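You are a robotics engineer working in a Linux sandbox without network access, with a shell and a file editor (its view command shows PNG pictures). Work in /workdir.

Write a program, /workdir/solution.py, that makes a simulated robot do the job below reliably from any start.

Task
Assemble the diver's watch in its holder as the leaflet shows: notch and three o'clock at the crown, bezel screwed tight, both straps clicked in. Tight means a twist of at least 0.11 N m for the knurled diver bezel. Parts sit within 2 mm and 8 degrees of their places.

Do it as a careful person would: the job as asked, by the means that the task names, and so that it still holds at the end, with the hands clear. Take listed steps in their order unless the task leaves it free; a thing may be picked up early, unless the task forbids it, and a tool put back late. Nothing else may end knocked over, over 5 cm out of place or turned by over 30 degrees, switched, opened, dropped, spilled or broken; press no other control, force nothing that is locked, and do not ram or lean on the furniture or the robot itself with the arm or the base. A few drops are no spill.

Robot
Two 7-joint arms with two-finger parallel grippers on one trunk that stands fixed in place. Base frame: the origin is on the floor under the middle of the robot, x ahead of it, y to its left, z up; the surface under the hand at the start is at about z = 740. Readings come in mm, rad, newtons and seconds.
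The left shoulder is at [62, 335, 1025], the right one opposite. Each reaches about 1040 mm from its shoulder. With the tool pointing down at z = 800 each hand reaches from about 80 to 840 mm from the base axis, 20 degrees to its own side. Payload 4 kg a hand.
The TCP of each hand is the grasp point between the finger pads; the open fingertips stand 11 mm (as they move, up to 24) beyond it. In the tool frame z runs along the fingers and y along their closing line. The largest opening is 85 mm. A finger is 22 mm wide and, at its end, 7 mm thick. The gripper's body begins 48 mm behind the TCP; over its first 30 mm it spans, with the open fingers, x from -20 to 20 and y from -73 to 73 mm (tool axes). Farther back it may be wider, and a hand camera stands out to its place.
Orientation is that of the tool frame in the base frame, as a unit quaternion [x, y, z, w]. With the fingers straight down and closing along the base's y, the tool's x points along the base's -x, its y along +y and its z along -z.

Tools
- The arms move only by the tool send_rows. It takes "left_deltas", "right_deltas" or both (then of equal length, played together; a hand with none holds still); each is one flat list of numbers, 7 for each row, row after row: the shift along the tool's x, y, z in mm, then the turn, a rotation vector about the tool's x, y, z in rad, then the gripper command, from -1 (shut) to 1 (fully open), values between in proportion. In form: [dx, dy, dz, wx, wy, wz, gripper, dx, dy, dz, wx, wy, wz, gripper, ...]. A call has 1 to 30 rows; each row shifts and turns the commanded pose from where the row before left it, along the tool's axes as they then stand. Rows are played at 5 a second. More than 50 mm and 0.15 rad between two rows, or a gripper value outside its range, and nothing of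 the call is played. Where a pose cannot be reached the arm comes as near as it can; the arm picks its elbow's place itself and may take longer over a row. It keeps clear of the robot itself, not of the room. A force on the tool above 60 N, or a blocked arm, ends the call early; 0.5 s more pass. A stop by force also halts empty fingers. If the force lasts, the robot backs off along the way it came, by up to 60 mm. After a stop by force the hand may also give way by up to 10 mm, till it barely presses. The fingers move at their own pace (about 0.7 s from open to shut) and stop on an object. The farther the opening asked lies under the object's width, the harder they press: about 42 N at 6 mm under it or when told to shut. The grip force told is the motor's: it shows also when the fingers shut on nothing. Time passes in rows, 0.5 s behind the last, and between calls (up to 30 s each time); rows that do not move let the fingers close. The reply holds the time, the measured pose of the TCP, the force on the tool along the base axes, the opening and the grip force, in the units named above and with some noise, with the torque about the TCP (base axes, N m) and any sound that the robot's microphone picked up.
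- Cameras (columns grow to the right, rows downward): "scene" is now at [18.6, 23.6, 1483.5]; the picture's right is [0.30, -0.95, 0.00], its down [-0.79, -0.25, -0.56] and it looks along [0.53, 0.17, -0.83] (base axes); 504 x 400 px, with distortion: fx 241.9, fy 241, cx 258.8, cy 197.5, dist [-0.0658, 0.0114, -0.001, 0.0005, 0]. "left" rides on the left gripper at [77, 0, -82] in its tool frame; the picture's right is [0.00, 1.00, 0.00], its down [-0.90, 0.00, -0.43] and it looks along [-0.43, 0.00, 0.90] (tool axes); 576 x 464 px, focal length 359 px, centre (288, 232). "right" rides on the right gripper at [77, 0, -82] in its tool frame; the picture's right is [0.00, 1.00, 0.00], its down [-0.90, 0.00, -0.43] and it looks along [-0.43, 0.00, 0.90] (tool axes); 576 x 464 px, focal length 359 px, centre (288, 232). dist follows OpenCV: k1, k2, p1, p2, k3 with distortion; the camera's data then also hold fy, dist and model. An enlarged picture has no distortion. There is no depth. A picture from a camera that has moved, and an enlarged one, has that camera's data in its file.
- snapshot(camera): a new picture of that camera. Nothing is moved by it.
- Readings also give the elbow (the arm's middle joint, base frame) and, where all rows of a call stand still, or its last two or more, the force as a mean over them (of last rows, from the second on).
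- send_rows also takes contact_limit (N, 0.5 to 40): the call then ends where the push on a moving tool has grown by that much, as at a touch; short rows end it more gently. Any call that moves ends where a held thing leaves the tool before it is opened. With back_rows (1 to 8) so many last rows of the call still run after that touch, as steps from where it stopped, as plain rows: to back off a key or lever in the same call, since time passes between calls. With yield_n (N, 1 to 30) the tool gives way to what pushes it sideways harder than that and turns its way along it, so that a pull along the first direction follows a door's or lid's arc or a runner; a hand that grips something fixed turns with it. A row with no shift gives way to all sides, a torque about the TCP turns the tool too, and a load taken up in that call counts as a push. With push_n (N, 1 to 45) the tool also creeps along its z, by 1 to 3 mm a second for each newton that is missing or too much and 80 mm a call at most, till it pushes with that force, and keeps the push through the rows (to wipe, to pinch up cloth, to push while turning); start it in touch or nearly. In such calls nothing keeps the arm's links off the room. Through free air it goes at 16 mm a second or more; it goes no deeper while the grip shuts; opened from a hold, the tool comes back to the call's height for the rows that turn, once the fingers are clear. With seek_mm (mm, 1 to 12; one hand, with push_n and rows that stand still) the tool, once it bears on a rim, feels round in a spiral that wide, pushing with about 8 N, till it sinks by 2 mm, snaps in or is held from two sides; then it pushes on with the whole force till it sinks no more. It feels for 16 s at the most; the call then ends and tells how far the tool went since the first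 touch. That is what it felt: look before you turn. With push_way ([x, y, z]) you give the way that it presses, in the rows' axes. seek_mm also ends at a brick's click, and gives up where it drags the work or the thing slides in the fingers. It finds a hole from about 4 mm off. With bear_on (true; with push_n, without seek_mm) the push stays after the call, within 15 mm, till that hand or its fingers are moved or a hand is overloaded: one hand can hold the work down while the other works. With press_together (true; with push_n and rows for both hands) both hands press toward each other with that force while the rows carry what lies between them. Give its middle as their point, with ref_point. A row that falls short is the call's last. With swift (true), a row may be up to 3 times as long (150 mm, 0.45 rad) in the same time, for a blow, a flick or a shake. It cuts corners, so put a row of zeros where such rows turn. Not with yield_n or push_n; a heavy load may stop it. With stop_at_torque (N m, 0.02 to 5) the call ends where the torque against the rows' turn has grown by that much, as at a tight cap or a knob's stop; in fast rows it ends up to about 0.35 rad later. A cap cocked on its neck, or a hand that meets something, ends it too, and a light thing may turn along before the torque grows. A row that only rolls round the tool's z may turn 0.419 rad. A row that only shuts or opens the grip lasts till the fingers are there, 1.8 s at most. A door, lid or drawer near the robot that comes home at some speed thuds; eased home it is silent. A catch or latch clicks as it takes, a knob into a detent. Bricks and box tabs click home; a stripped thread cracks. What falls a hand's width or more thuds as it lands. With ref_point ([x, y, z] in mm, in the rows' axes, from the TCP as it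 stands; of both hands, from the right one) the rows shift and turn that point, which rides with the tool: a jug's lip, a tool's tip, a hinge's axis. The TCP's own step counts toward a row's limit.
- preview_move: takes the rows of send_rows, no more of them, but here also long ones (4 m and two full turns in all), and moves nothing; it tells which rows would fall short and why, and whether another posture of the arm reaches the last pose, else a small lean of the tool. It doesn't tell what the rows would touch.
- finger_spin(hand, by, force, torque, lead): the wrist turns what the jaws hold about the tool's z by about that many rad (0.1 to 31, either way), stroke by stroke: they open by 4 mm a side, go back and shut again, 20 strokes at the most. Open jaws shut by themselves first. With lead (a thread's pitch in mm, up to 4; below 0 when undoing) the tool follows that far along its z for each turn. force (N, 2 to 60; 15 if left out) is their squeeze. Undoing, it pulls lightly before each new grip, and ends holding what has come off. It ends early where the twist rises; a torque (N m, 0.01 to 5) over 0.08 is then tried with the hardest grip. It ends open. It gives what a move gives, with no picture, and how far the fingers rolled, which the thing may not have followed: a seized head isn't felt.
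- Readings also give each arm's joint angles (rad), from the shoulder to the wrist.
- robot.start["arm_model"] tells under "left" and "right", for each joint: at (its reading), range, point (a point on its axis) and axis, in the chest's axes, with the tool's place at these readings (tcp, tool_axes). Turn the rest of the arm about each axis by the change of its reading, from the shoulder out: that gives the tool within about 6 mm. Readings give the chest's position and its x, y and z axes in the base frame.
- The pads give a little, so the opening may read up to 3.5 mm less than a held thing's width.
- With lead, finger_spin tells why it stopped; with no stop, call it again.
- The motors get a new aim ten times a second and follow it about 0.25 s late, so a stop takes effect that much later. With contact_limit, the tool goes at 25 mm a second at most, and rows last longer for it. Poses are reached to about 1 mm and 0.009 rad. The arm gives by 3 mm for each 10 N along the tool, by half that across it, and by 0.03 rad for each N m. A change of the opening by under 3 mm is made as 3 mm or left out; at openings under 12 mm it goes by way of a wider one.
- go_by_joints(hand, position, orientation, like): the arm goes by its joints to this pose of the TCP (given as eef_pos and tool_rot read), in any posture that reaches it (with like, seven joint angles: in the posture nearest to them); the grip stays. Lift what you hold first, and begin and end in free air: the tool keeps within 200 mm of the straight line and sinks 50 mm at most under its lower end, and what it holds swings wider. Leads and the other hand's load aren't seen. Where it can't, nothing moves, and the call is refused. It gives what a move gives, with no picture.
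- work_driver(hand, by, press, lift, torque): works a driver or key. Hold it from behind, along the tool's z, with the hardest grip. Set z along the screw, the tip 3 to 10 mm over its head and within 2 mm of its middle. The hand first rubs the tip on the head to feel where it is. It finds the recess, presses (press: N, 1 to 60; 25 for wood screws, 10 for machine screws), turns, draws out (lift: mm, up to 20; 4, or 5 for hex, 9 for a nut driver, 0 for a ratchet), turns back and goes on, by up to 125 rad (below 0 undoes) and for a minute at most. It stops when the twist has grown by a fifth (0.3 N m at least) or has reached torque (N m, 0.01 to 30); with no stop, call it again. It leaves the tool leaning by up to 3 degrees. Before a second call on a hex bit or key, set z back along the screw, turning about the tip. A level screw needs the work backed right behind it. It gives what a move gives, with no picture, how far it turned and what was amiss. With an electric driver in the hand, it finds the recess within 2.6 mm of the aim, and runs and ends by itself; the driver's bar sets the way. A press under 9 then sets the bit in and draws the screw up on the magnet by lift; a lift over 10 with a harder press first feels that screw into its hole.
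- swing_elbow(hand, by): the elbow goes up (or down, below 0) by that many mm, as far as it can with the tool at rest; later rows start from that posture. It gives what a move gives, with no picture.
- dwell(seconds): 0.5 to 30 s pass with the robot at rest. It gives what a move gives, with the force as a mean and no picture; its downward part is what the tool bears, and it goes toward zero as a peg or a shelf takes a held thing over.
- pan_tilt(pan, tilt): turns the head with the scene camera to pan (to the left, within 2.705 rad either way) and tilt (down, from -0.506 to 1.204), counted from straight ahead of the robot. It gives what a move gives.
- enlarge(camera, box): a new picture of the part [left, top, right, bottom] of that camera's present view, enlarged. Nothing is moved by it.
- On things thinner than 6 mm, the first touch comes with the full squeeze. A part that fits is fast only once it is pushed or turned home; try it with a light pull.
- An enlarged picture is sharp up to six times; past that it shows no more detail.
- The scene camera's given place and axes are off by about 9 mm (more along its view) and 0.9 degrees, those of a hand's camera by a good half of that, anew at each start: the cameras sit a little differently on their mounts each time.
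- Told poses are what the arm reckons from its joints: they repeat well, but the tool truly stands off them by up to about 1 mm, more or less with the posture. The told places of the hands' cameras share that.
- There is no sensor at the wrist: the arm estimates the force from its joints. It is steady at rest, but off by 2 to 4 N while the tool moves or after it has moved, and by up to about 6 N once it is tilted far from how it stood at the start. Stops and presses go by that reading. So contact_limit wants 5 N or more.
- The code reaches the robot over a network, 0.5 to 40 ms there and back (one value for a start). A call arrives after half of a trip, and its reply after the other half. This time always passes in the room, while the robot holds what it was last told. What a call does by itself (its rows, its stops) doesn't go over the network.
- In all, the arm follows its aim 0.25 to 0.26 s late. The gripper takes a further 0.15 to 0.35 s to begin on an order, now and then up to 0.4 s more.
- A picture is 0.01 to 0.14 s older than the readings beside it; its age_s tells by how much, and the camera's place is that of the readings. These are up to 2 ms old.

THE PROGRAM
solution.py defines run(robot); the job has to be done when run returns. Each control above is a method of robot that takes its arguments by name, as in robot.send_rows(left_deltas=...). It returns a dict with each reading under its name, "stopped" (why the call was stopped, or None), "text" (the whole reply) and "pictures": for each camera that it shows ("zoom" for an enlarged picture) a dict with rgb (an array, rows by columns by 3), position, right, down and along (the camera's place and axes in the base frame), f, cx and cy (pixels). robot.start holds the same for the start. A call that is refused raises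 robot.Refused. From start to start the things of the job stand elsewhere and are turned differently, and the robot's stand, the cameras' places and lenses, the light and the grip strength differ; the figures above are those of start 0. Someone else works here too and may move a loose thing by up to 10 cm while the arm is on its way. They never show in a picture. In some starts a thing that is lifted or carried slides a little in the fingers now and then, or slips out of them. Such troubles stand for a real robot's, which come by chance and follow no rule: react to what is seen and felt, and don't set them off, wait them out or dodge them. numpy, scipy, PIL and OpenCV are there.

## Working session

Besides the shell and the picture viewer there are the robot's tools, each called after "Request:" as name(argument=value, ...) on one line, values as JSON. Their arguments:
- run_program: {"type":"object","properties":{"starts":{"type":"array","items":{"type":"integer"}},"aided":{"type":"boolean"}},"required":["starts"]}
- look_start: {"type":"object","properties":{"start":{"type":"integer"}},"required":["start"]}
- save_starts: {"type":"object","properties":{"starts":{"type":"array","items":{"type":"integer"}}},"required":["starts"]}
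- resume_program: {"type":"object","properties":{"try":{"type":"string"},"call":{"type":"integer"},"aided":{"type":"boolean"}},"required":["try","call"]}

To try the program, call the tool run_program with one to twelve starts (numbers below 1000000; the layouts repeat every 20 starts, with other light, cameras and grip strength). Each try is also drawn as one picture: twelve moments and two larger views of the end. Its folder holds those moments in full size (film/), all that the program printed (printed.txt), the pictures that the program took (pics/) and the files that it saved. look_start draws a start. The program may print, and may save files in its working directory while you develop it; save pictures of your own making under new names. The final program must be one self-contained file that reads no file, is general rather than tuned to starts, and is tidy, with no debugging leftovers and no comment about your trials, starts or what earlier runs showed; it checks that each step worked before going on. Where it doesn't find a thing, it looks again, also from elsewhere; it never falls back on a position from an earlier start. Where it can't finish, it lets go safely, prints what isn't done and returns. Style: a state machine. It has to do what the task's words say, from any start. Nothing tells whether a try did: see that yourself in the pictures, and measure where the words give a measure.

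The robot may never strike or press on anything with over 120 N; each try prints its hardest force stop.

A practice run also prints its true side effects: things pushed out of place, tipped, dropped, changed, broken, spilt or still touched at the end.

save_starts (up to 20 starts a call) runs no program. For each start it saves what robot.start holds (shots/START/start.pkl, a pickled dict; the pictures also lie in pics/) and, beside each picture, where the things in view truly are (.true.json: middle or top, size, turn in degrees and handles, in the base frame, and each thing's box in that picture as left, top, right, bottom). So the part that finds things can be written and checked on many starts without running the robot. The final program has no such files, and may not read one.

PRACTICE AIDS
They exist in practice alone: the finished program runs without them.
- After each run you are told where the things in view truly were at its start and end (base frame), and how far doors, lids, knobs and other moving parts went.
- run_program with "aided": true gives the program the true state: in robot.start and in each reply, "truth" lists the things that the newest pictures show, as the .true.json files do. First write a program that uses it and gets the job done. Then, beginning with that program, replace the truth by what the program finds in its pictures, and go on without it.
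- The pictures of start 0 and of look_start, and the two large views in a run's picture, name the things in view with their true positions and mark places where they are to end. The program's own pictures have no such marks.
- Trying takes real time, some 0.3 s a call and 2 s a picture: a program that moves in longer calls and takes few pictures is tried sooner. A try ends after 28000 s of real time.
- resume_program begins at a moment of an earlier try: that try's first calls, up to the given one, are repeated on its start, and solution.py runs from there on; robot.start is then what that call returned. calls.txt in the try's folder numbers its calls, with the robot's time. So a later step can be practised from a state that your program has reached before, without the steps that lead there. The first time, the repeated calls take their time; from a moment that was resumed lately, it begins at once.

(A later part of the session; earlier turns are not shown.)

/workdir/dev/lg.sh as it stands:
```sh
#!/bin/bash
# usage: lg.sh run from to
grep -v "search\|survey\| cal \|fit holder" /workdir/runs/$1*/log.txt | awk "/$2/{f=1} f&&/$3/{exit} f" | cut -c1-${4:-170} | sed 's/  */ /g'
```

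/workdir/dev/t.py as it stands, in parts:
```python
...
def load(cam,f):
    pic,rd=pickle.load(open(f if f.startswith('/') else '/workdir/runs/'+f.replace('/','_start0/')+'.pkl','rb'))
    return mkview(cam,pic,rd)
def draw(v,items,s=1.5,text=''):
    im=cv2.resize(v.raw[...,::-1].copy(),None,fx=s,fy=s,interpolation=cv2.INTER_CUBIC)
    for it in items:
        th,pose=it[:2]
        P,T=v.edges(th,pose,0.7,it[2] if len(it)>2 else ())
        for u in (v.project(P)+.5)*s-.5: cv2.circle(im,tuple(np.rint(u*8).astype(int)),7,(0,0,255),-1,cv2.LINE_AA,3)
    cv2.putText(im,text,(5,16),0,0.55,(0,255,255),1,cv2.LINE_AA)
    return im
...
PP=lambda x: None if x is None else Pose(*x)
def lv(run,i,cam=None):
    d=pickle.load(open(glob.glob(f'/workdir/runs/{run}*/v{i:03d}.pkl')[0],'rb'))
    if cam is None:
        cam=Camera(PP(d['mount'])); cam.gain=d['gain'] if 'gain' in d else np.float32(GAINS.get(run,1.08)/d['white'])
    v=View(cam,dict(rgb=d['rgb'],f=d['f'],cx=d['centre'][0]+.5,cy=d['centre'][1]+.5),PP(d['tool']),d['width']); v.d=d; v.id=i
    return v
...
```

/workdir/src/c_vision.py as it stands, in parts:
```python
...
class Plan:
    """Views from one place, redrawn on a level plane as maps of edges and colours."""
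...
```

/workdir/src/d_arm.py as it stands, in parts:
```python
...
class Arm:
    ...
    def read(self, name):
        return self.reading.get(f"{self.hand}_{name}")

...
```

```bash
cd /workdir; dev/lg.sh 061_start120 "^FIND casing" "^PICK casing" 220 | grep -v " fit \| T " | head -14; echo ...; dev/lg.sh 061_start120 "^SLIDE_IN" "^GIVE" 250 | grep -v " fit " | head -24; grep "survey crown" runs/061_start12[03]/log.txt; echo; dev/lg.sh 061_start123 "^SET_ASIDE crown" "^GIVE" 250 | grep -v " fit " | head -16
```

```text
FIND casing ring call 125 t 225 cpu 77 w 85.2/0.0 
 ! 126 send_rows ['the left upper arm leant on something, up to 62 N', 'stopped in row 10 (left hand): the arm was blocked (upper arm on something outside); the commanded pose is now the measured one']
 elbow [333.0, 426.0, 1331.0] [558.6 355.9 810.2] [-0.319, 0.764, -0.429, 1.641, 0.408, 0.815, 1.504]
 TROUBLE Trouble('stopped in row 10 (left hand): the arm was blocked (upper arm on something outside); the commanded pose is now the measured one')
RECOVER casing ring call 126 t 229 cpu 77 w 85.2/0.1 
FIND casing ring call 127 t 230 cpu 77 w 85.2/0.0 
...
SLIDE_IN crown call 280 t 459 cpu 127 w 8.4/23.8 
 . 281 tips [106.57 84.5 21.95] b -9.2 F [ 0.3 -0.6 -3.3] Mz -0.15 w 8.4 23.0
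 T stemmed diver crown [607.0, 64.0, 789.0] -99.0 1 [784.0, 793.0]
 DROP at row 2 of 5
 . 282 tips [51.99 -0.33 22.9 ] b -1.4 F [ 0.3 0. -0.2] Mz 0.04 w 16.4 0.1
 T stemmed diver crown [549.0, 72.0, 759.0] 65.0 62 [747.0, 771.0]
 . 283 tips [52.06 -0.53 22.6 ] b -1.4 F [ 0.48 -0.01 -0.34] Mz 0.01 w 16.4 0.0
 T stemmed diver crown [552.0, 80.0, 760.0] 113.0 90 [749.0, 770.0]
 TROUBLE Trouble('dropped on purpose')
RECOVER crown call 283 t 463 cpu 127 w 16.4/0.0 
FIND crown call 284 t 464 cpu 127 w 16.4/0.0 
 ! 318 send_rows ['left hand out of reach, approached as far as the arm can: row 2 (row 2: joint 7 at its end (1 is at the shoulder); short by 5.0 mm and 0.017 rad)']
 TROUBLE Trouble('the place is out of reach')
RECOVER crown call 318 t 533 cpu 155 w 85.2/0.0 
FIND crown call 319 t 534 cpu 155 w 85.2/0.1 
 ! 320 send_rows ['left hand out of reach, approached as far as the arm can: row 2 (row 2: joint 7 at its end (1 is at the shoulder); short by 7.0 mm and 0.0 rad)']
 TROUBLE Trouble('the place is out of reach')
RECOVER crown call 320 t 535 cpu 155 w 85.2/0.1 
FIND crown call 321 t 536 cpu 155 w 85.2/0.1 
 ! 322 send_rows ['left hand out of reach, approached as far as the arm can: row 2 (row 2: joint 7 at its end (1 is at the shoulder); short by 10.0 mm and 0.0 rad)']
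 TROUBLE Trouble('the place is out of reach')
RECOVER crown call 322 t 537 cpu 155 w 85.2/0.1 
FIND crown call 323 t 538 cpu 155 w 85.2/0.1 
 ! 324 send_rows ['left hand out of reach, approached as far as the arm can: row 2 (row 2: joint 7 at its end (1 is at the shoulder); short by 12.0 mm and 0.0 rad)']
runs/061_start120/log.txt:    survey crown [(608.0, 63.0, -98), (721.0, 9.0, 172), (610.0, 151.0, 15)]
runs/061_start120/log.txt:    survey crown [(555.0, 86.0, -135), (601.0, 269.0, -83), (721.0, 9.0, 172)]
runs/061_start120/log.txt:    survey crown [(716.0, 30.0, 0), (716.0, 47.0, 0), (717.0, 64.0, 7)]
runs/061_start120/log.txt:    survey crown [(402.0, 151.0, 165), (298.0, 243.0, -112), (291.0, 376.0, -8)]
runs/061_start123/log.txt:    survey crown [(606.0, 30.0, -105), (717.0, 256.0, -173), (400.0, 158.0, -165)]
runs/061_start123/log.txt:    survey crown [(525.0, 108.0, -90), (400.0, 150.0, 165), (727.0, 395.0, -105)]
runs/061_start123/log.txt:    survey crown [(540.0, 54.0, -158), (608.0, 158.0, -15), (583.0, 150.0, 90)]
runs/061_start123/log.txt:    survey crown [(401.0, 157.0, -165), (290.0, -67.0, 15), (609.0, 157.0, -15)]
runs/061_start123/log.txt:    survey crown [(275.0, -101.0, -75), (298.0, -101.0, -105), (298.0, -203.0, 112)]
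runs/061_start123/log.txt:    survey crown [(707.0, 374.0, -165), (738.0, 94.0, 180), (721.0, 254.0, -165)]
runs/061_start123/log.txt:    survey crown [(705.0, 398.0, 15), (704.0, 381.0, 0), (706.0, 364.0, 7)]
runs/061_start123/log.txt:    survey crown [(401.0, 158.0, -165), (609.0, 157.0, -15), (290.0, -64.0, 15)]
runs/061_start123/log.txt:    survey crown [(275.0, -103.0, -75), (298.0, -102.0, -105), (402.0, 159.0, -165)]
runs/061_start123/log.txt:    survey crown [(770.0, 374.0, -165), (809.0, 102.0, 105), (787.0, 117.0, 180)]

SET_ASIDE crown call 296 t 472 cpu 129 w 8.4/32.5 
 T stemmed diver crown [529.0, 107.0, 789.0] -92.0 30 [783.0, 795.0]
 T stemmed diver crown [529.0, 107.0, 792.0] -92.0 30 [786.0, 798.0]
 ! 299 send_rows ['stopped in row 4 (left hand): the held thing left the tool; the commanded pose is now the measured one']
 T stemmed diver crown [544.0, 50.0, 760.0] 111.0 90 [749.0, 770.0]
 TROUBLE Trouble('stopped in row 4 (left hand): the held thing left the tool; the commanded pose is now the measured one')
RECOVER crown call 299 t 476 cpu 130 w 10.7/0.0 
FIND crown call 301 t 479 cpu 130 w 15.9/0.0 
 ! 416 send_rows ['left hand out of reach, approached as far as the arm can: row 2 (row 2: joint 7 at its end (1 is at the shoulder); short by 17.0 mm and 0.035 rad)']
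 TROUBLE Trouble('the place is out of reach')
RECOVER crown call 416 t 720 cpu 236 w 85.3/0.1 
FIND crown call 417 t 721 cpu 236 w 85.3/0.1 
 ! 419 send_rows ['left hand out of reach, approached as far as the arm can: row 6 (row 6: joint 4 at its end (1 is at the shoulder); short by 2.0 mm and 0.07 rad)']
 TROUBLE Trouble('the place is out of reach')
RECOVER crown call 419 t 725 cpu 236 w 85.3/0.2 
FIND crown call 420 t 726 cpu 236 w 85.3/0.1 
```

```bash
cd /workdir; cat dev/kin.py | head -50; tail -32 runs/061_start120/calls.txt | head -3 | cut -c1-300; grep -n "go_by" runs/061_start120/calls.txt | cut -c1-260 | head -8
```

```text
exec(open('/workdir/dev/t.py').read())
S=pickle.load(open('/workdir/shots/0/start.pkl','rb'))
DOWN=np.diag([1.,-1,-1])
def fk(hand,q):
    m=S['arm_model'][hand]; T=Pose(); pts=[]
    for at,p,a,x in zip(m['at'],m['point'],m['axis'],q):
        R=Rotation.from_rotvec(np.array(a)*(x-at)).as_matrix(); pts.append(T(p)+S['chest position'])
        T=T*Pose(np.array(p)-R@p,R)
    return (T*Pose(m['tcp'],np.array(m['tool_axes']).T)).shifted(S['chest position']),np.array(pts)
def ik(hand,goal,q0):
    def f(q):
        T,_=fk(hand,q); return np.r_[T.p-goal.p,300*Rotation.from_matrix(T.R@goal.R.T).as_rotvec(),10*q[2]]
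    r=least_squares(f,q0); return r.x,r.cost
354 589.2 s enlarge
355 598.7 s send_rows
356 604.1 s go_by_joints
2:2 13.0 s go_by_joints
10:10 15.9 s go_by_joints
67:67 118.6 s go_by_joints
75:75 121.6 s go_by_joints
129:129 239.6 s go_by_joints
137:137 242.6 s go_by_joints
161:161 289.2 s go_by_joints
169:169 292.2 s go_by_joints
```

```bash
cd /workdir; dev/lg.sh 061_start125 "^SET_DOWN crystal" "^FIND bezel" 140 | grep -v "T .*\(movement\|casing\|case\|crown\)" | head -40; grep "survey crystal" runs/061_start125/log.txt; python3 - <<'E'
import json,glob
for s in (40,41,46,49,58):
  for f in glob.glob(f'/workdir/shots/{s}/pics/*scene.true.json'):
    d=json.load(open(f)); d=d if isinstance(d,list) else d.get('things',d)
    for t in d:
        if t['name']=='leaflet': print(s,{k:v for k,v in t.items() if k!='box'})
E
```

```text
SET_DOWN crystal call 637 t 1037 cpu 266 w 38.3/17.4 
 T thick diver crystal [446.0, 283.0, 787.0] -85.0 0 [785.0, 789.0]
 DROP at row 3 of 5
 T thick diver crystal [512.0, 214.0, 777.0] -90.0 0 [775.0, 779.0]
 TROUBLE Trouble('dropped on purpose')
RECOVER crystal call 640 t 1042 cpu 266 w 46.1/0.1 
FIND crystal call 641 t 1043 cpu 266 w 46.1/0.1 
 fit crystal [156, 157] [-0.75 0.08 8.91] yaw 5.2 tilt 2.9 met 0.53 moved [-0.21 0.45 -0.19] [-2.51 1.52 -0. ]
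 fit crystal [156, 157] [-0.77 0.1 8.92] yaw 5.5 tilt 3.0 met 0.53 moved [-0.12 -0.06 -1.16] [-8.51 -8.79 -0. ]
 fit crystal [156, 157] [-0.75 0.09 8.93] yaw 5.3 tilt 2.9 met 0.53 moved [-0.33 0.17 -1.06] [ 3.45 -8.94 -0. ]
 fit crystal [156, 157] [-0.74 0.12 8.94] yaw 5.0 tilt 3.0 met 0.53 moved [-0.34 0.15 -1.66] [ 9.41 1.46 -0. ]
 fit crystal [156, 157] [-0.04 -0.07 9.96] yaw 5.5 tilt 0.0 met 0.44 moved [ 0.7 -0.24 0. ] [-0. 0. -0.]
CHECK crystal call 665 t 1077 cpu 280 w 85.1/0.1 
 fit case [158, 159] [-1.11 -0.26 0. ] yaw 0.2 tilt 0.0 met 0.50 moved [ 0.13 -0.02 0. ] [-0. -0. 0.14]
 fit case [158, 159] [-0.94 -0.21 0.25] yaw 0.4 tilt 0.6 met 0.51 moved [0.17 0.05 0.25] [-0.2 -0.59 0.13]
 fit crystal [158, 159] [-0.56 0.13 9.15] yaw 0.2 tilt 1.4 met 0.51 moved [ 0.56 0.38 -0.75] [-1.44 0.04 -0. ]
 fit crystal [158, 159] [-0.66 0.1 8.96] yaw 0.2 tilt 2.1 met 0.52 moved [ 0.45 0.36 -1.94] [-2.02 0.57 -0. ]
 fit crystal [158, 159] [ 0.81 0.28 12.39] yaw 0.1 tilt 4.9 met 0.48 moved [ 1.92 0.53 -2.51] [-3.12 3.8 0. ]
 fit crystal [158, 159] [ 0.37 0.73 15.34] yaw 0.1 tilt 8.7 met 0.29 moved [ 1.48 0.98 -3.56] [-8.52 1.69 0. ]
NEXT crystal call 669 t 1085 cpu 282 w 85.1/0.0 
    survey crystal [(444.0, 282.0, 0), (650.0, -20.0, 0), (609.0, -63.0, 0)]
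    survey crystal [(400.0, 338.0, 0), (403.0, 309.0, 0), (406.0, 279.0, 0)]
```

```bash
cd /workdir; ls runs/061_start125/changed*; grep -n "T thick" runs/061_start125/log.txt | head; python3 - <<'E'
exec(open('/workdir/dev/t.py').read())
run='061_start125'
import os
i=max(int(f[-7:-4]) for f in glob.glob(f'/workdir/runs/{run}/changed*') if int(f[-7:-4])<156); print(i)
cam=lv(run,i).camera
after=[lv(run,k,cam) for k in range(i,i+6)]; h=PP(after[0].d['holder'])
P=Plan(after,[450,180,h.p[2]],370,0.8); ch=cv2.imread(f'/workdir/runs/{run}/changed{i:03d}.png')
im=np.hstack([np.uint8(np.clip(P.image[...,::-1],0,255))[150:800,290:820],ch[150:800,290:820]])
im=cv2.resize(im,None,fx=464/650,fy=464/650,interpolation=cv2.INTER_AREA)
cv2.imwrite('/tmp/m.png',np.hstack([im,draw(lv(run,157),[],1.0,'157')]))
import json
d=json.load(open(glob.glob('/workdir/shots/40/**/*scene*true.json',recursive=True)[0])); print(str(d)[:300])
E
grep -h -A12 '"leaflet"' shots/4[0-3]/*/*.true.json shots/4[0-3]/*.true.json 2>/dev/null | tr -d ' \n' | cut -c1-500
```

```text
runs/061_start125/changed017.png
runs/061_start125/changed026.png
runs/061_start125/changed035.png
runs/061_start125/changed052.png
runs/061_start125/changed067.png
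runs/061_start125/changed082.png
runs/061_start125/changed097.png
runs/061_start125/changed105.png
runs/061_start125/changed113.png
runs/061_start125/changed121.png
runs/061_start125/changed148.png
runs/061_start125/changed162.png
runs/061_start125/changed196.png
runs/061_start125/changed232.png
7:      T thick diver crystal [444.0, 283.0, 761.0] -85.0 0 [759.0, 762.0]
410:      T thick diver crystal [445.0, 283.0, 761.0] -85.0 0 [759.0, 762.0]
491:      T thick diver crystal [446.0, 283.0, 761.0] -85.0 0 [759.0, 763.0]
493:      T thick diver crystal [446.0, 283.0, 787.0] -85.0 0 [785.0, 789.0]
495:      T thick diver crystal [512.0, 214.0, 777.0] -90.0 0 [775.0, 779.0]
578:      T thick diver crystal [512.0, 215.0, 777.0] -90.0 0 [775.0, 779.0]
584:      T thick diver crystal [511.0, 215.0, 777.0] -90.0 0 [775.0, 779.0]
605:      T thick diver crystal [511.0, 215.0, 777.0] -91.0 0 [775.0, 779.0]
610:      T thick diver crystal [511.0, 215.0, 777.0] -90.0 0 [775.0, 779.0]
615:      T thick diver crystal [511.0, 215.0, 777.0] -91.0 0 [775.0, 779.0]
148
{'time_s': 0.0, 'things': [{'name': 'steel diver case', 'centre': [610.0, 238.0, 765.0], 'size': [47.0, 60.0, 12.0], 'yaw': -101.0, 'tilt': 0, 'foot_top_z': [759.0, 770.0], 'box': [225, 154, 240, 169]}, {'name': 'notched casing ring', 'centre': [586.0, 318.0, 761.0], 'size': [38.0, 38.0, 5.0], 'yaw'
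```

View /tmp/m.png

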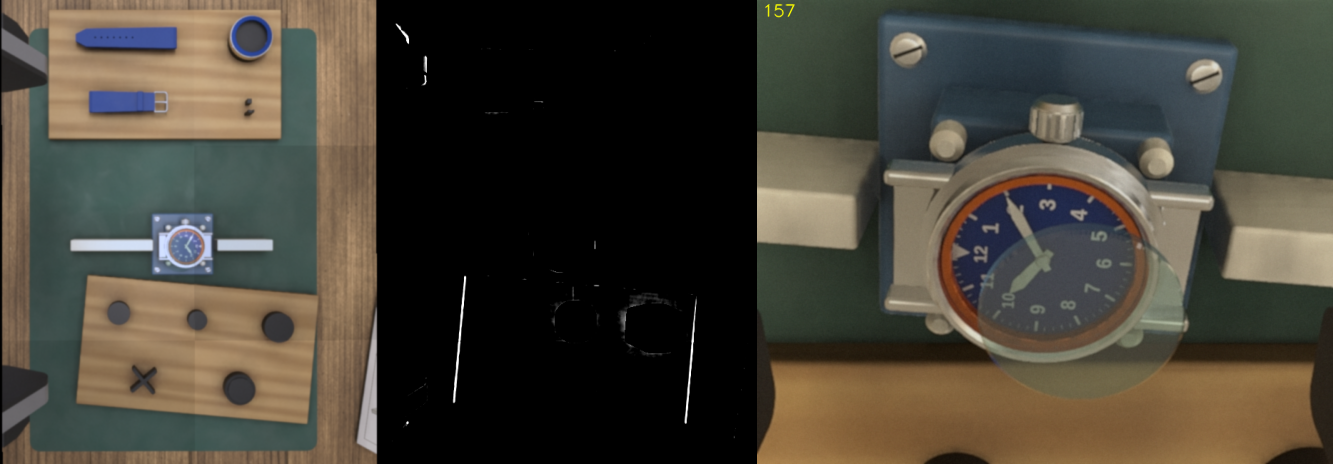

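```bash
cd /workdir; python3 - <<'E'
import json,glob,numpy as np
seen={}
for s in range(40,60):
  T={}
  for f in glob.glob(f'/workdir/shots/{s}/**/*true.json',recursive=True):
    for t in json.load(open(f))['things']: T[t['name']]=t
  l=T.get('leaflet'); hx={0:520,1:570,2:520,3:520,4:570,5:520,6:520,7:520,8:620,9:420,10:570,11:470,12:420,13:520,14:470,15:570,16:520,17:520,18:520,19:470}[s-40]
  P=np.array([t['centre'] for n,t in T.items() if 'diver' in n or 'casing' in n or 'dial ring' in n or 'dial mov' in n])
  print(s,l and (np.array(l['centre'])-[hx,0,0],l['size'],l['yaw'],l['tilt']),P[:,0].min()-hx,P[:,0].max()-hx)
print(sorted(T))
E
```

```text
40 None -90.0 90.0
41 None -90.0 92.0
42 None -166.0 72.0
43 None -84.0 99.0
44 None -84.0 95.0
45 None -76.0 106.0
46 None -151.0 67.0
47 None -88.0 126.0
48 None -139.0 74.0
49 None -78.0 135.0
50 None -73.0 133.0
51 None -119.0 89.0
52 (array([325., 197., 873.]), [420.0, 193.0, 265.0], -92.0, 0) -54.0 128.0
53 None -81.0 95.0
54 (array([310., 164., 873.]), [420.0, 193.0, 265.0], -91.0, 0) -108.0 120.0
55 None -131.0 89.0
56 None -126.0 124.0
57 None -100.0 78.0
58 None -105.0 108.0
59 (array([269., 113., 873.]), [420.0, 193.0, 265.0], -83.0, 0) -118.0 64.0
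['blue dial movement', 'brass shaft washer', 'case parts board', 'clock battery', 'knurled diver bezel', 'leaflet', 'long diver strap', 'notched casing ring', 'orange dial ring', 'rubber shaft washer', 'short diver strap', 'steel diver case', 'stemmed diver crown', 'strap parts board', 'thick diver crystal', 'washer board']
```

```bash
cd /workdir; wc -l src/*; cat src/e_job.py
```

```text
  205 src/a_geometry.py
  151 src/b_things.py
  388 src/c_vision.py
  231 src/d_arm.py
  768 src/e_job.py
  144 src/z_debug.py
 1887 total
# ---------------------------------------------------------------- the job

class State(Enum):
    """For each part: FIND, PICK, one way of putting it, CHECK, then perhaps one way of fastening it."""
    FIND_HOLDER = auto()
    CALIBRATE = auto()
    SURVEY = auto()
    FIND = auto()
    PICK = auto()
    SET_ASIDE = auto()
    TURN_OVER = auto()
    SET_DOWN = auto()
    SLIDE_IN = auto()
    LAY_ON = auto()
    CHECK = auto()
    CENTRE = auto()
    TIGHTEN = auto()
    SQUARE = auto()
    CLICK = auto()
    NEXT = auto()
    REVIEW = auto()
    NUDGE = auto()
    RECOVER = auto()
    GIVE_UP = auto()
    LEAVE = auto()
    END = auto()


@dataclass(eq=False)
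class Waist:
    """A way for the fingers to close on a part, in its own frame."""
    at: tuple                    # the point between them, at the height up to which they touch it
    side: float                  # where the camera stands, square to their closing line
    width: float
    cost: float = 0.0
    ahead: float = 0.0           # how far from that point, towards the camera, their middle stands
    pitch: float = 0.0           # pitched, their corners pinch what is too flat for their ends
    spread: float = 0.0          # how far apart the points lie at which one of them touches
    proper: bool = True          # so held, the part can be taken to its seat or turned over
    upturned: bool = False       # the fingers come from the part's underside


@dataclass(eq=False)
class Step:
    thing: Thing
    seat: tuple                  # where it belongs, in the frame of the case
    waists: list                 # the usual one first
    depth: float                 # how far below a waist the fingertips should go
    put: State
    fasten: State = State.NEXT
    proud: float = 0.0           # how far above its seat it rests until it is fastened
    inside: bool = False         # it lies inside the case, where the fingers cannot follow it
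    squeeze: float = 2.8         # by how much the fingers are told to close beyond its width

    @property
    def width(self):
        return self.waists[0].width


@dataclass
class Grip:
    waist: Waist
    tool: Pose
    width: float
    grounded: bool               # the fingertips go down until they touch
    proper: bool


def diameters(width, z, first=0, sides=range(-45, 135, 15), cost=0):
    return [Waist((0, 0, z), first + side, width, cost + abs(side) / 8 + 3 * abs(ahead), ahead)
            for side in sorted(sides, key=abs) for ahead in (0, 7, -7)]


def pinches(width, z):
    return [Waist((0, 0, z), side, width, 40, pitch=45) for side in range(0, 180, 15)]


def walls(inner, outer, z):
    """With one finger inside a ring."""
    chord = math.sqrt(inner ** 2 - 11 ** 2)
    return [Waist(turn(z=side) @ [0, sign * (outer + chord) / 2, z], side, outer - chord, 20, spread=22, proper=False)
            for side in range(0, 360, 20) for sign in (-1, 1)]


def crossways(width, taper, ys):
    return [Waist((0, y, 3.4), 90, width - taper * abs(y - ys[0]), abs(y - ys[0]) / 10) for y in ys]


def from_below(waists, z=0.0):
    return [replace(waist, at=(*waist.at[:2], z), upturned=True) for waist in waists]


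def either_way(waists):
    return waists + from_below(waists)


STEPS = [
    Step(CASE, (0, 0, 0), diameters(46.3, 6.7, 90, [0]) + diameters(42.2, 11.3, cost=8) + walls(19.45, 21.1, 11.3)
         + from_below(diameters(46.3, 0, 90, range(-30, 31, 15)), 1.7), 3.7, State.SET_DOWN),
    Step(RING, (0, 0, 2), either_way(diameters(37.7, 5.25) + walls(15.1, 19, 5.25)), 3.4, State.SET_DOWN, inside=True),
    Step(MOVEMENT, (0, 0, 2.2), diameters(38, 5.5) + from_below(diameters(29, 0)), 3.4, State.SET_DOWN, inside=True),
    Step(CROWN, (19.4, 0, 0.2), [Waist((7.15, 0, 4.9), 0, 8.3, ahead=ahead, proper=ahead == 9) for ahead in (9, 0, -7)],
         3.3, State.SLIDE_IN, State.NUDGE),
    Step(DIAL_RING, (0, 0, 7.8), diameters(37.7, 2) + pinches(37.7, 2) + walls(17.1, 18.95, 2),
         3.8, State.SET_DOWN, inside=True),
    Step(CRYSTAL, (0, 0, 9.9), diameters(38.3, 2.65) + pinches(38.3, 2.65), 3.5, State.SET_DOWN, inside=True),
    Step(BEZEL, (0, 0, 6.9), either_way(diameters(46.5, 5.7) + walls(17.85, 23.3, 6.5)),
         4.2, State.LAY_ON, State.TIGHTEN, proud=1.5),
    Step(SHORT_STRAP, (0, 68.5, 2.1), either_way(crossways(23.4, 0.04, [-25.5, -14, -2, 12, -38])),
         5.4, State.LAY_ON, State.CLICK, proud=1.2, squeeze=6.5),
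    Step(LONG_STRAP, (0, -81.25, 2.1), either_way(crossways(23.4, 0.036, [38.25, 24, 10, -4, -18, -32, 51])),
         5.4, State.LAY_ON, State.CLICK, proud=1.2, squeeze=5)]
CROWN_STEP = STEPS[3]
SURVEY_ORDER = [BEZEL, DIAL_RING, RING, CASE, LONG_STRAP, SHORT_STRAP, MOVEMENT, CROWN, CRYSTAL]

OUTLOOKS = [(450, 180, 1200), (380, 250, 1160), (400, 30, 1160), (560, 60, 1160), (560, 280, 1160)]
HOLDER_HEIGHT = 24.0
STAND = -5.0                          # heights count from the holder's top
LEVELS = (STAND, -15, -24, 2, 11)     # what a part may lie on: a stand, a board, the mat, a rail, the case
CLEAR = 21.0                          # what is this far above the holder's top passes over everything
BITE, CORNER_BITE = 2.7, 1.5          # how far the fingers have to reach below a brim to hold
RIM = 11.9                            # fingertips this far above it just clear the open case
BEZEL_WIDTH, BEZEL_GRIP = 46.5, 8.6
CROWN_END, CASE_PLAY = 30.3, 1.1
MAX_TROUBLES = 8
MEETING = np.array([480.0, -50.0, TABLE_Z + 160])     # where the hands meet


class Assembly:
    def __init__(self, robot):
        self.robot, self.arm, self.helper = robot, Arm(robot, "left"), Arm(robot, "right")
        self.steps = list(STEPS)
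        self.outlook = None           # from where the first wide views were taken
        self.overview = None          # those views
        self.homes = {}               # where they show each part
        self.calibrated = False
        self.holder = None            # poses in the base frame
        self.case = None
        self.part = None
        self.places = {}              # where each part may be, the likeliest first
        self.boards = []              # (board, pose)
        self.grip = None
        self.grips_tried = []         # the tool's poses in grips that have failed
        self.held = None              # the part's pose in the tool frame while it is held
        self.lost_at = None           # about where the part was when it slipped out
        self.placed = False           # the part has been let go at its seat
        self.troubles = 0             # what has gone wrong with this part so far
        self.tries = Counter()        # how often each state has been entered for this part

    def run(self, state=State.FIND_HOLDER):
        while state is not State.END:
            self.tries[state] += 1
            try:
                state = getattr(self, state.name.lower())()
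            except (Trouble, self.robot.Refused) as trouble:
                print(f"{state.name}, {self.step.thing.name if self.steps else 'watch'}: {trouble}")
                self.troubles += 1
                if state in (State.GIVE_UP, State.LEAVE):
                    state = State.LEAVE if state is State.GIVE_UP else State.END
                else:
                    state = State.GIVE_UP if self.troubles > MAX_TROUBLES else State.RECOVER

    @property
    def step(self):
        return self.steps[0]

    @property
    def seat(self):
        return (self.case or self.holder) * Pose(self.step.seat)

    @property
    def rest(self):
        """Where the part lies once it is let go, before it is fastened."""
        return self.seat.shifted(UP * self.step.proud)

    @property
    def outwards(self):
        """The way from the case to a strap's seat. It is zero for the other parts, and at the end."""
        return self.case.R[:, 1] * np.sign(self.step.seat[1] if self.steps else 0)

    @property
    def watch(self):
        """The parts that are in place, with their poses."""
        return [(step.thing, self.case * Pose(step.seat)) for step in STEPS if step not in self.steps]

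    def relief(self):
        """The heights of all that is known, bar the part itself and the stand that it lies on."""
        bodies = [(thing.solids, pose) for thing, pose in [(HOLDER, self.holder), *self.watch]]
        bodies += [([box(-x, x, -y, y, 0, 12)], pose) for step in self.steps[1:]
                   for (x, y), pose in zip([step.thing.covers], self.places[step.thing])]
        for board, pose in self.boards:
            stands = [(solids, pose * Pose((*at, 0))) for at, solids in board.values()]
            bodies += [(BOARD, pose)] + [stand for stand in stands if math.dist(stand[1].p, self.part.p) > 5]
        return Relief(self.holder.p, bodies)

    # ------------------------------------------------------------ moving and looking

    def lowest(self, tool):
        """The height of the lowest point of the fingers and of what they hold, with the tool at a pose."""
        points = finger_ends(self.arm.width)
        if self.held is not None:
            points = np.r_[points, outline(self.step.thing.solids, self.held, UP, 3)[0]]
        return tool(points)[:, 2].min()

    def travel_over(self, goal):
        """Up, then across to above a pose of the tool, clear of everything."""
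        arm, clear = self.arm, self.holder.p[2] + CLEAR
        arm.rise(clear - 1 - self.lowest(arm.aim))
        margin = 0
        if self.held is None:
            arm.opening, margin = 85.0, tip_length(0) - tip_length(arm.width)
        arm.cross_to(goal.shifted(UP * max(0, clear + margin - self.lowest(goal))))

    def travel(self, tips, side):
        self.travel_over(self.arm.over(tips, side, 0))

    def views_of(self, point, side, size):
        """Two views of a point. The hand steps aside towards the holder, and stays aside if it holds a part."""
        axes = turn(z=side)
        across = math.copysign(40, (self.holder.p - point) @ axes[:, 1])
        views = []
        for aside in ((-45, across, 0), (0, 0, 0) if self.held is None else (-45, -across, 0)):
            self.travel(point + axes @ aside, side)
            views.append(self.arm.look(point, size))
        return views

    def look_again(self, outlook):
        """Take wide views and seek the part in them, wherever nothing else is known to be."""
        thing, taken = self.step.thing, [(HOLDER, self.holder), *self.watch]
        taken += [(step.thing, pose) for step in self.steps[1:] for pose in self.places[step.thing][:1]]
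        if thing.clear:                       # it looks much like an empty stand
            taken += [(other, pose * Pose((*at, 0))) for board, pose in self.boards
                      for other, (at, _) in board.items() if other is not thing]
        views, middle, changed = self.arm.look_down_from(outlook), [*outlook[:2], self.holder.p[2]], None
        if outlook == self.outlook:
            gone = [(step.thing, pose) for step in STEPS if step not in self.steps[1:] for pose in self.homes[step.thing]]
            changed = changes(self.overview, views, middle, gone + self.watch)
        self.places.update(survey(views, [thing], middle, taken, changed))
        if self.lost_at:
            self.places[thing].insert(1, self.lost_at)
            self.lost_at = None

    def inspect(self, guess):
        """The part's pose if it lies near a guess, or None. It is sought on a stand first, then lying anyhow."""
        thing, levels = self.step.thing, self.holder.p[2] + np.array(LEVELS)
        side = self.step.waists[0].side
        if thing.round or thing.key:
            square = [pose.yaw for board, pose in self.boards if thing in board] or [self.holder.yaw]
            guess = guess.facing(self.arm.azimuth(guess.p) - side if self.arm.lean(guess.p) else square[0])
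        span = 30 if self.troubles else 20
        views = self.views_of(guess([0, 0, thing.top]), guess.yaw + side, 2 * (thing.reach + span) - 10)
        pose, met = locate(views, thing, guess, span, levels[:1], [(0, 0)], self.watch)
        if self.troubles or met < 1.3 * thing.sure or pose.tilt > 4 or abs(pose.p[2] - levels[0]) > 2.5:
            pose, met = max((pose, met), locate(views, thing, guess, span, levels, [(0, 0)] + thing.leans, self.watch),
                            key=lambda result: result[1])
        if met < thing.sure:
            return None
        level = levels[np.abs(levels - pose.p[2]).argmin()]
        if abs(level - pose.p[2]) < 2.5 and pose.tilt < 4:
            pose = fit_level(views, thing, pose.shifted(UP * (level - pose.p[2]) / 2), self.watch)[0]
            pose.p[2] = level
        if thing is CASE:
            pose = pose.facing(self.holder.yaw + wrap(pose.yaw - self.holder.yaw, 180))
            self.travel(pose([50, 0, 0]), pose.yaw)
            if not hole_is_ahead(self.arm.look(pose([0, 0, 5]), 55), pose):
                pose = pose.facing(pose.yaw + 180)
        return pose

    def measure_case(self, views=None):
        """Find where the case stands in the play that the holder gives it."""
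        views = views or self.views_of(self.holder([0, 0, 6]), self.holder.yaw, 75)
        others = dict(self.watch[1:])
        body = CLOSED_CASE if others.pop(BEZEL, None) else CASE
        if self.placed and self.case:
            others[self.step.thing] = self.rest
        pose, met = fit_level(views, body, self.case or self.holder, others.items())
        free, free_met = fit(views, body, pose, (1.5, 1.5, 2.5, 4, 4, 2), others.items())
        lifted = free_met > 1.25 * met and (free.p[2] - self.holder.p[2] > 2.2 or free.tilt > 3.5)
        if met < CASE.sure or lifted or np.linalg.norm(pose.p - self.holder.p) > 2.5:
            raise Trouble("the case is not seated in the holder")
        self.case = pose

    def measure_hold(self):
        """Look how the part sits in the fingers now."""
        arm, thing = self.arm, self.step.thing
        self.need_hold()
        expected = arm.tool * self.held
        view = arm.look(expected([0, 0, thing.top / 2]), 2 * thing.reach + 22)
        fingertips = Pose(arm.tips, arm.tool.R)
        (pose, met), (slid, slid_met) = (fit([view], thing, expected, doubt, about=fingertips) for doubt in
                                         ((0.3, 0.15, 0.1, 0.3, 1.5, 1), (3, 0.2, 2, 0.5, 8, 5)))
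        if slid_met > 1.2 * met:
            pose, met = slid, slid_met
        if met > thing.sure:
            self.held = arm.tool.inverse() * pose

    def need_hold(self):
        if not self.arm.holds:
            raise Trouble("it has slipped out of the fingers")

    def carry_to(self, target):
        """Bring the part above a pose, and return the tool's pose that puts it there."""
        self.travel_over(target * self.held.inverse())
        self.measure_hold()
        return target * self.held.inverse()

    def let_go(self):
< truncated lines 316-465 >
...elf.arm.lean(spot) + hand.lean(spot)) for spot in spots]
        lowest = outline(step.thing.solids, part, UP, 3)[0][:, 2].min()
        costs += 1000 * np.ptp(heights, axis=1) + 300 * (spots[:, 2] == TABLE_Z)
        return spots[costs.argmin()] - [*part.p[:2], lowest]

    def lay_down(self, hand, tool, part):
        """Take a part, held as by that tool, to a free place, lower it until it bears, and let go."""
        shift = self.free_spot(hand, tool, part)
        goal = tool.shifted(shift + UP * 7)
        hand.rise(self.holder.p[2] + CLEAR + 5 - hand.tips[2])
        hand.cross_to(goal.shifted(UP * 45))
        hand.move(goal, step=5, contact_limit=8)
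        hand.feel(-UP, 25, 2.5)
        hand.relax()
        hand.open_to(hand.width + 9)
        self.places[self.step.thing] = [part.level().shifted(shift)]

    def set_aside(self):
        """Lay a part that leant or was hemmed in on a free place, to take it properly from there."""
        self.arm.rise(self.holder.p[2] + CLEAR - self.lowest(self.arm.aim))
        self.lay_down(self.arm, self.grip.tool, self.part)
        self.held = None
        if self.tries[State.SET_ASIDE] > 2:
            raise Trouble("it does not come to lie flat")
        return State.FIND

    def second_grip(self):
        """Where the other hand can take the held part from the far side: a tool pose in the part's frame, and the width."""
        step, fingertips, options = self.step, self.held.local([0, 0, tip_length(self.arm.width)]), []
        for waist, half_turn in itertools.product(step.waists, (0, 180)):
            if waist.upturned != self.grip.waist.upturned and waist.proper and not (waist.ahead or waist.pitch):
                axes = turn(z=waist.side + half_turn) @ (np.eye(3) if waist.upturned else DOWN)
                tool = Pose(waist.at, axes) * Pose((0, 0, step.depth - tip_length(waist.width)))
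                theirs, ours = (self.held * tool)(finger_ends(waist.width, 12)), finger_ends(self.arm.width, 12)
                gap = cdist(theirs, ours).min()
                options.append((min(gap, 15) + (self.arm.aim * self.held * tool).R[0, 0], tool, waist.width))
        return max(options, key=lambda option: option[0])[1:]

    def hand_over(self):
        """Hold the part out to the other hand, which takes it from the far side. Returns its pose in that hand."""
        arm, helper = self.arm, self.helper
        arm.cross_to(Pose(MEETING, turn(z=-90) @ turn(y=-90) @ DOWN @ turn(z=-45)))
        self.need_hold()
        taking, width = self.second_grip()
        goal, helper.opening = arm.tool * self.held * taking, width + 12
        helper.cross_to(goal * Pose((0, 0, -90)))
        helper.move(goal * Pose((0, 0, -10)), step=10)
        helper.feel(goal.R[:, 2], 11, 3)
        helper.open_to(width - self.step.squeeze - 2)
        if not helper.holds:
            helper.open_to(width + 12)
            raise Trouble("the other hand did not get hold of it")
        arm.open_to(arm.width + 12)
        self.held = None
        return taking.inverse()

    def turn_over(self):
        """Pass the part to the other hand, which then has it right way up, and have that lay it down."""
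        arm, helper = self.arm, self.helper
        self.travel_over(arm.waiting_by(MEETING))
        try:
            helper.cross_to(helper.waiting_by(MEETING))
            held = self.hand_over()
        finally:
            arm.stand_up(MEETING)
            helper.stand_up(MEETING)
        try:
            self.lay_down(helper, helper.aim, helper.aim * held)
        finally:
            helper.open_to(helper.width + 9)
            helper.park()
        return State.FIND

    def set_down(self):
        """Lower the part as far as the fingers can go with it, and let it drop the rest."""
        arm, step = self.arm, self.step
        goal = self.carry_to(self.seat.shifted(UP * 0.3))
        if step.inside:
            tips = goal([(*at, tip_length(arm.width)) for at in corners(11, arm.width / 2)])
            goal = goal.shifted(UP * max(0, self.holder.p[2] + RIM - tips[:, 2].min()))
        arm.move(goal.shifted(UP * 8), step=6, rest=0)
        arm.land(goal)
        return self.let_go()

    def slide_in(self):
        """Line the crown's stem up with the hole, and push it in until the knob meets the case."""
        arm, outwards, run_up = self.arm, self.case.R[:, 0], 17.5
        goal = self.carry_to(self.seat.shifted(outwards * run_up))
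        arm.move(goal.shifted(3 * outwards), step=5, contact_limit=12)
        arm.land(goal, back=outwards)
        arm.feel(-outwards, run_up + 4, 3.5)
        if self.seat.local((arm.tool * self.held).p)[0] > 1.5:
            arm.move(goal.shifted(3 * outwards), step=4)
            raise Trouble("the stem does not go into its hole")
        arm.shift(outwards * ((arm.tool.p - arm.aim.p) @ outwards - 0.5), step=4)
        return self.let_go()

    def lay_on(self):
        """Lower the part until it bears on the case. A strap comes in at a slant, past the bezel's edge."""
        arm = self.arm
        back = unit(UP + 0.3 * self.outwards)
        above, width = self.rest.shifted(5 * back), arm.width
        goal = self.carry_to(above)
        arm.move(goal.shifted(5 * back), step=6, rest=0)
        arm.land(goal, back=back, askew=0.35)
        if arm.width > width + 2:             # squashed rubber has sprung back
            self.measure_hold()
            arm.land(above * self.held.inverse(), back=back, askew=0.35)
        arm.feel(-back, 9, 3)
        at = self.grip.waist.at
        if self.rest.local(arm.tool(self.held(at)))[2] - at[2] > 1.2:
            raise Trouble("it catches on the case")
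        arm.relax()
        return self.let_go()

    def check(self):
        """Look whether the part has come to rest at its seat."""
        step = self.step
        views = self.views_of((self.seat.p + self.holder.p) / 2 + UP * 6, self.holder.yaw, 70 + math.hypot(*step.seat[:2]))
        self.places[step.thing].insert(0, self.seat)
        try:
            self.measure_case(views)
        finally:
            self.placed = False
        if step.thing is CASE:
            return State.NEXT
        self.part, met = find_near(views, step.thing, self.rest, (1, 0, 0) if step.thing is CROWN else UP, self.watch)
        off = self.rest.inverse() * self.part
        if met < step.thing.sure:
            raise Trouble("it is not at its seat")
        if step.thing is CROWN:
            self.placed = math.hypot(*off.p[1:]) < 3
        else:
            self.placed = np.linalg.norm(off.p) < (1.8 if step.inside else 2.5) and off.tilt < 3.5 and abs(off.yaw) < 6
        if not self.placed:
            if not step.inside or self.tries[State.CENTRE] > 3:
                raise Trouble("it lies askew")
            self.placed = True
            return State.CENTRE
        if step.fasten is State.CLICK and not self.is_square and self.tries[State.SQUARE] < 5:
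            return State.SQUARE
        if step.fasten is State.CLICK and abs(off.yaw) > 0.6 + 0.12 * self.tries[State.CENTRE]:
            return State.CENTRE
        return step.fasten

    def centre(self):
        """Close the fingers round the part's seat: that lines up a strap, and makes a part drop in from the rim."""
        arm, step, off = self.arm, self.step, self.part.p - self.case.p
        if step.inside:
            side = wrap(math.degrees(math.atan2(off[1], off[0])) + 90 + 45, 180) - 45
            tips, width, room = self.case([0, 0, RIM]), step.width, 16
        else:
            tips, side, width, room = self.seat.p + 15 * self.outwards - UP, self.case.yaw + 90, 20.5, 11
        self.travel(tips, side)
        arm.open_to(width + room)
        arm.move(arm.over(tips + UP * 5, side, width), step=5, contact_limit=12)
        arm.land(arm.over(tips, side, width))
        arm.open_to(width)
        arm.open_to(width + 8)
        return State.CHECK

    def tighten(self):
        """Screw the bezel down in strokes that keep clear of the crown, until it takes a firm twist."""
        arm, step, tips = self.arm, self.step, self.case([0, 0, BEZEL_GRIP])
        start, end = (arm.over(tips, self.holder.yaw + swing, step.width) for swing in (48, -48))
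        self.travel(tips, start.yaw)
        snug, idle = False, []
        for _ in range(24):
            arm.open_to(step.width + 8)
            idle.append(arm.twist)
            arm.land(start, within=0.5)
            idle.append(arm.twist)
            if not snug:
                arm.open_to(step.width - step.squeeze - 0.7)
                snug = arm.move(end, turn_step=5.7, may_stop=True, stop_at_torque=0.2)
                continue
            arm.open_to(step.width - 10)
            twists = [0] * 8                  # a single reading is too noisy to go by
            for angle in range(3, 96, 3):
                arm.move(Pose(start.p, turn(z=-angle) @ start.R), rest=2)
                twists.append(arm.twist - np.mean(idle))
                if np.mean(twists[-3:]) > 0.28 or np.mean(twists[-8:]) > 0.22:
                    arm.move(Pose(start.p, turn(z=4.5 - angle) @ start.R))
                    arm.open_to(step.width + 8)
                    return State.NEXT
            snug = False
        raise Trouble("the bezel does not get tight")

    @property
    def is_square(self):
        """The case stands straight, and against the pins opposite the next strap, so that a click cannot turn it."""
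        return (abs(wrap(self.case.yaw - self.holder.yaw)) < 0.7
                and math.dist(self.case.p, self.holder.p - CASE_PLAY * self.outwards) < 0.7)

    def square(self):
        """Take the watch by its bezel and set it straight in the play that the holder gives it."""
        arm = self.arm
        self.measure_case()
        for _ in range(3):
            if self.is_square:
                break
            tips = self.holder([0, 0, BEZEL_GRIP]) - (CASE_PLAY + 1.5) * self.outwards
            arm.open_to(BEZEL_WIDTH + 8)
            arm.land(arm.over(self.case([0, 0, BEZEL_GRIP]), self.case.yaw, BEZEL_WIDTH))
            arm.open_to(BEZEL_WIDTH - 3)
            arm.move(arm.over(tips, self.holder.yaw, BEZEL_WIDTH))
            arm.open_to(BEZEL_WIDTH + 8)
            self.measure_case()
        return State.NUDGE if not self.steps else State.CHECK if self.placed else State.FIND

    def click(self):
        """Press the strap's end down between the lugs, leaning on the bezel so that the case cannot tip."""
        arm, side, outwards, across = self.arm, self.case.yaw + 90, self.outwards, self.case.R[:, 0]
        above, slant = self.case.p + outwards * 36 + UP * 10, 0.35 + 0.1 * min(self.tries[State.CLICK], 3)
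        self.travel(above, side)
        arm.open_to(0)
        arm.land(arm.over(above, side, 0))
        arm.move(rest=2)
        first, idle, push = arm.tips, arm.force, np.zeros(3)
        for _ in range(18):
            if "snap" in arm.heard or push[2] > 46:
                break
            inwards = np.clip((max(5, slant * (push[2] + 4)) - push @ outwards) / 1.5, -2, 3)
            aside = np.clip((0.25 * push + 2.5 * (first - arm.tips)) @ across, -1, 1)     # a drag would turn the case
            arm.shift(-UP * SMALL_STEP - outwards * inwards + across * aside, rest=2)
            push = arm.force - idle
        arm.move(Pose(arm.tool.p + outwards, arm.aim.R), step=4)
        if "snap" not in arm.heard:
            self.placed = False
            raise Trouble("it does not click in")
        return State.NEXT

    def next(self):
        self.steps.pop(0)
        self.placed, self.troubles, self.tries, self.grips_tried = False, 0, Counter(), []
        return State.SQUARE if BEZEL in dict(self.watch) else State.FIND

    # ------------------------------------------------------------ the whole watch

    def nudge(self):
        """Push the crown home with the edge of the shut fingers, and draw back slowly so that it does not sag."""
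        arm, outwards = self.arm, self.case.R[:, 0]
        home = self.case([CROWN_END + 11, 0, 2])
        self.travel(home + 14 * outwards, self.case.yaw)
        arm.open_to(0)
        goal = arm.over(home, self.case.yaw, 0)
        arm.move(goal.shifted(14 * outwards), step=5, contact_limit=12)
        arm.move(goal.shifted(3 * outwards), step=2.5)
        arm.feel(-outwards, 14, 5)
        out = self.holder.local(arm.tips)[0] - 11 - CROWN_END + CASE_PLAY
        arm.move(goal.shifted(3 * outwards), step=0.4, rest=2)
        if out < -3:
            self.steps, self.placed = self.steps or [CROWN_STEP], False
            raise Trouble("the crown is not in the case")
        if out > 1.5:
            raise Trouble("the crown does not go home")
        self.measure_case()
        return State.NEXT if self.steps else State.REVIEW

    def review(self):
        """Nothing holds the crown in, so look whether it has stayed."""
        views = self.views_of(self.holder([10, 0, 6]), self.holder.yaw, 80)
        self.measure_case(views)
        others = dict(self.watch)
        seat = others.pop(CROWN)
        crown, met = find_near(views, CROWN, seat, (1, 0, 0), others.items())
        if met < CROWN.sure or np.linalg.norm(crown.p - seat.p) > 1.5:
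            raise Trouble("the crown is not at its seat")
        print("The watch is assembled.")
        return State.LEAVE

    # ------------------------------------------------------------ trouble and ending

    def recover(self):
        """Get the hand free, and choose where to take up the work again."""
        arm = self.arm
        behind = arm.set_out - arm.tool.p
        arm.relax()
        if not self.calibrated:
            return State.FIND_HOLDER
        if not self.steps:
            return State.NUDGE
        if self.held is not None and arm.holds:
            if self.case and self.grip.proper:
                self.measure_case()
            return self.step.put if self.grip.proper else State.SET_ASIDE
        if self.held is not None:
            late = unit(behind) * min(35, np.linalg.norm(behind))       # a loss is noticed a moment later
            self.lost_at, self.held = (arm.tool * self.held).level().shifted(late), None
            self.lost_at.p[2] = self.holder.p[2] + STAND
            self.places[self.step.thing] = []
        arm.open_to(max(arm.opening, self.step.width + 8))
        return State.CHECK if self.placed else State.FIND

    def give_up(self):
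        """Put back what the hand holds."""
        arm = self.arm
        print("Not done:", ", ".join(step.thing.name for step in self.steps) or "the last look at the crown")
        arm.relax()
        if self.held is not None and arm.holds:
            arm.move(self.carry_to(self.part), step=4, may_stop=True, contact_limit=8)
        return State.LEAVE

    def leave(self):
        arm = self.arm
        arm.open_to(max(arm.opening, arm.width + 8))
        arm.rise(TABLE_Z + 170 - arm.tips[2])
        return State.END


def run(robot):
    Assembly(robot).run()
```

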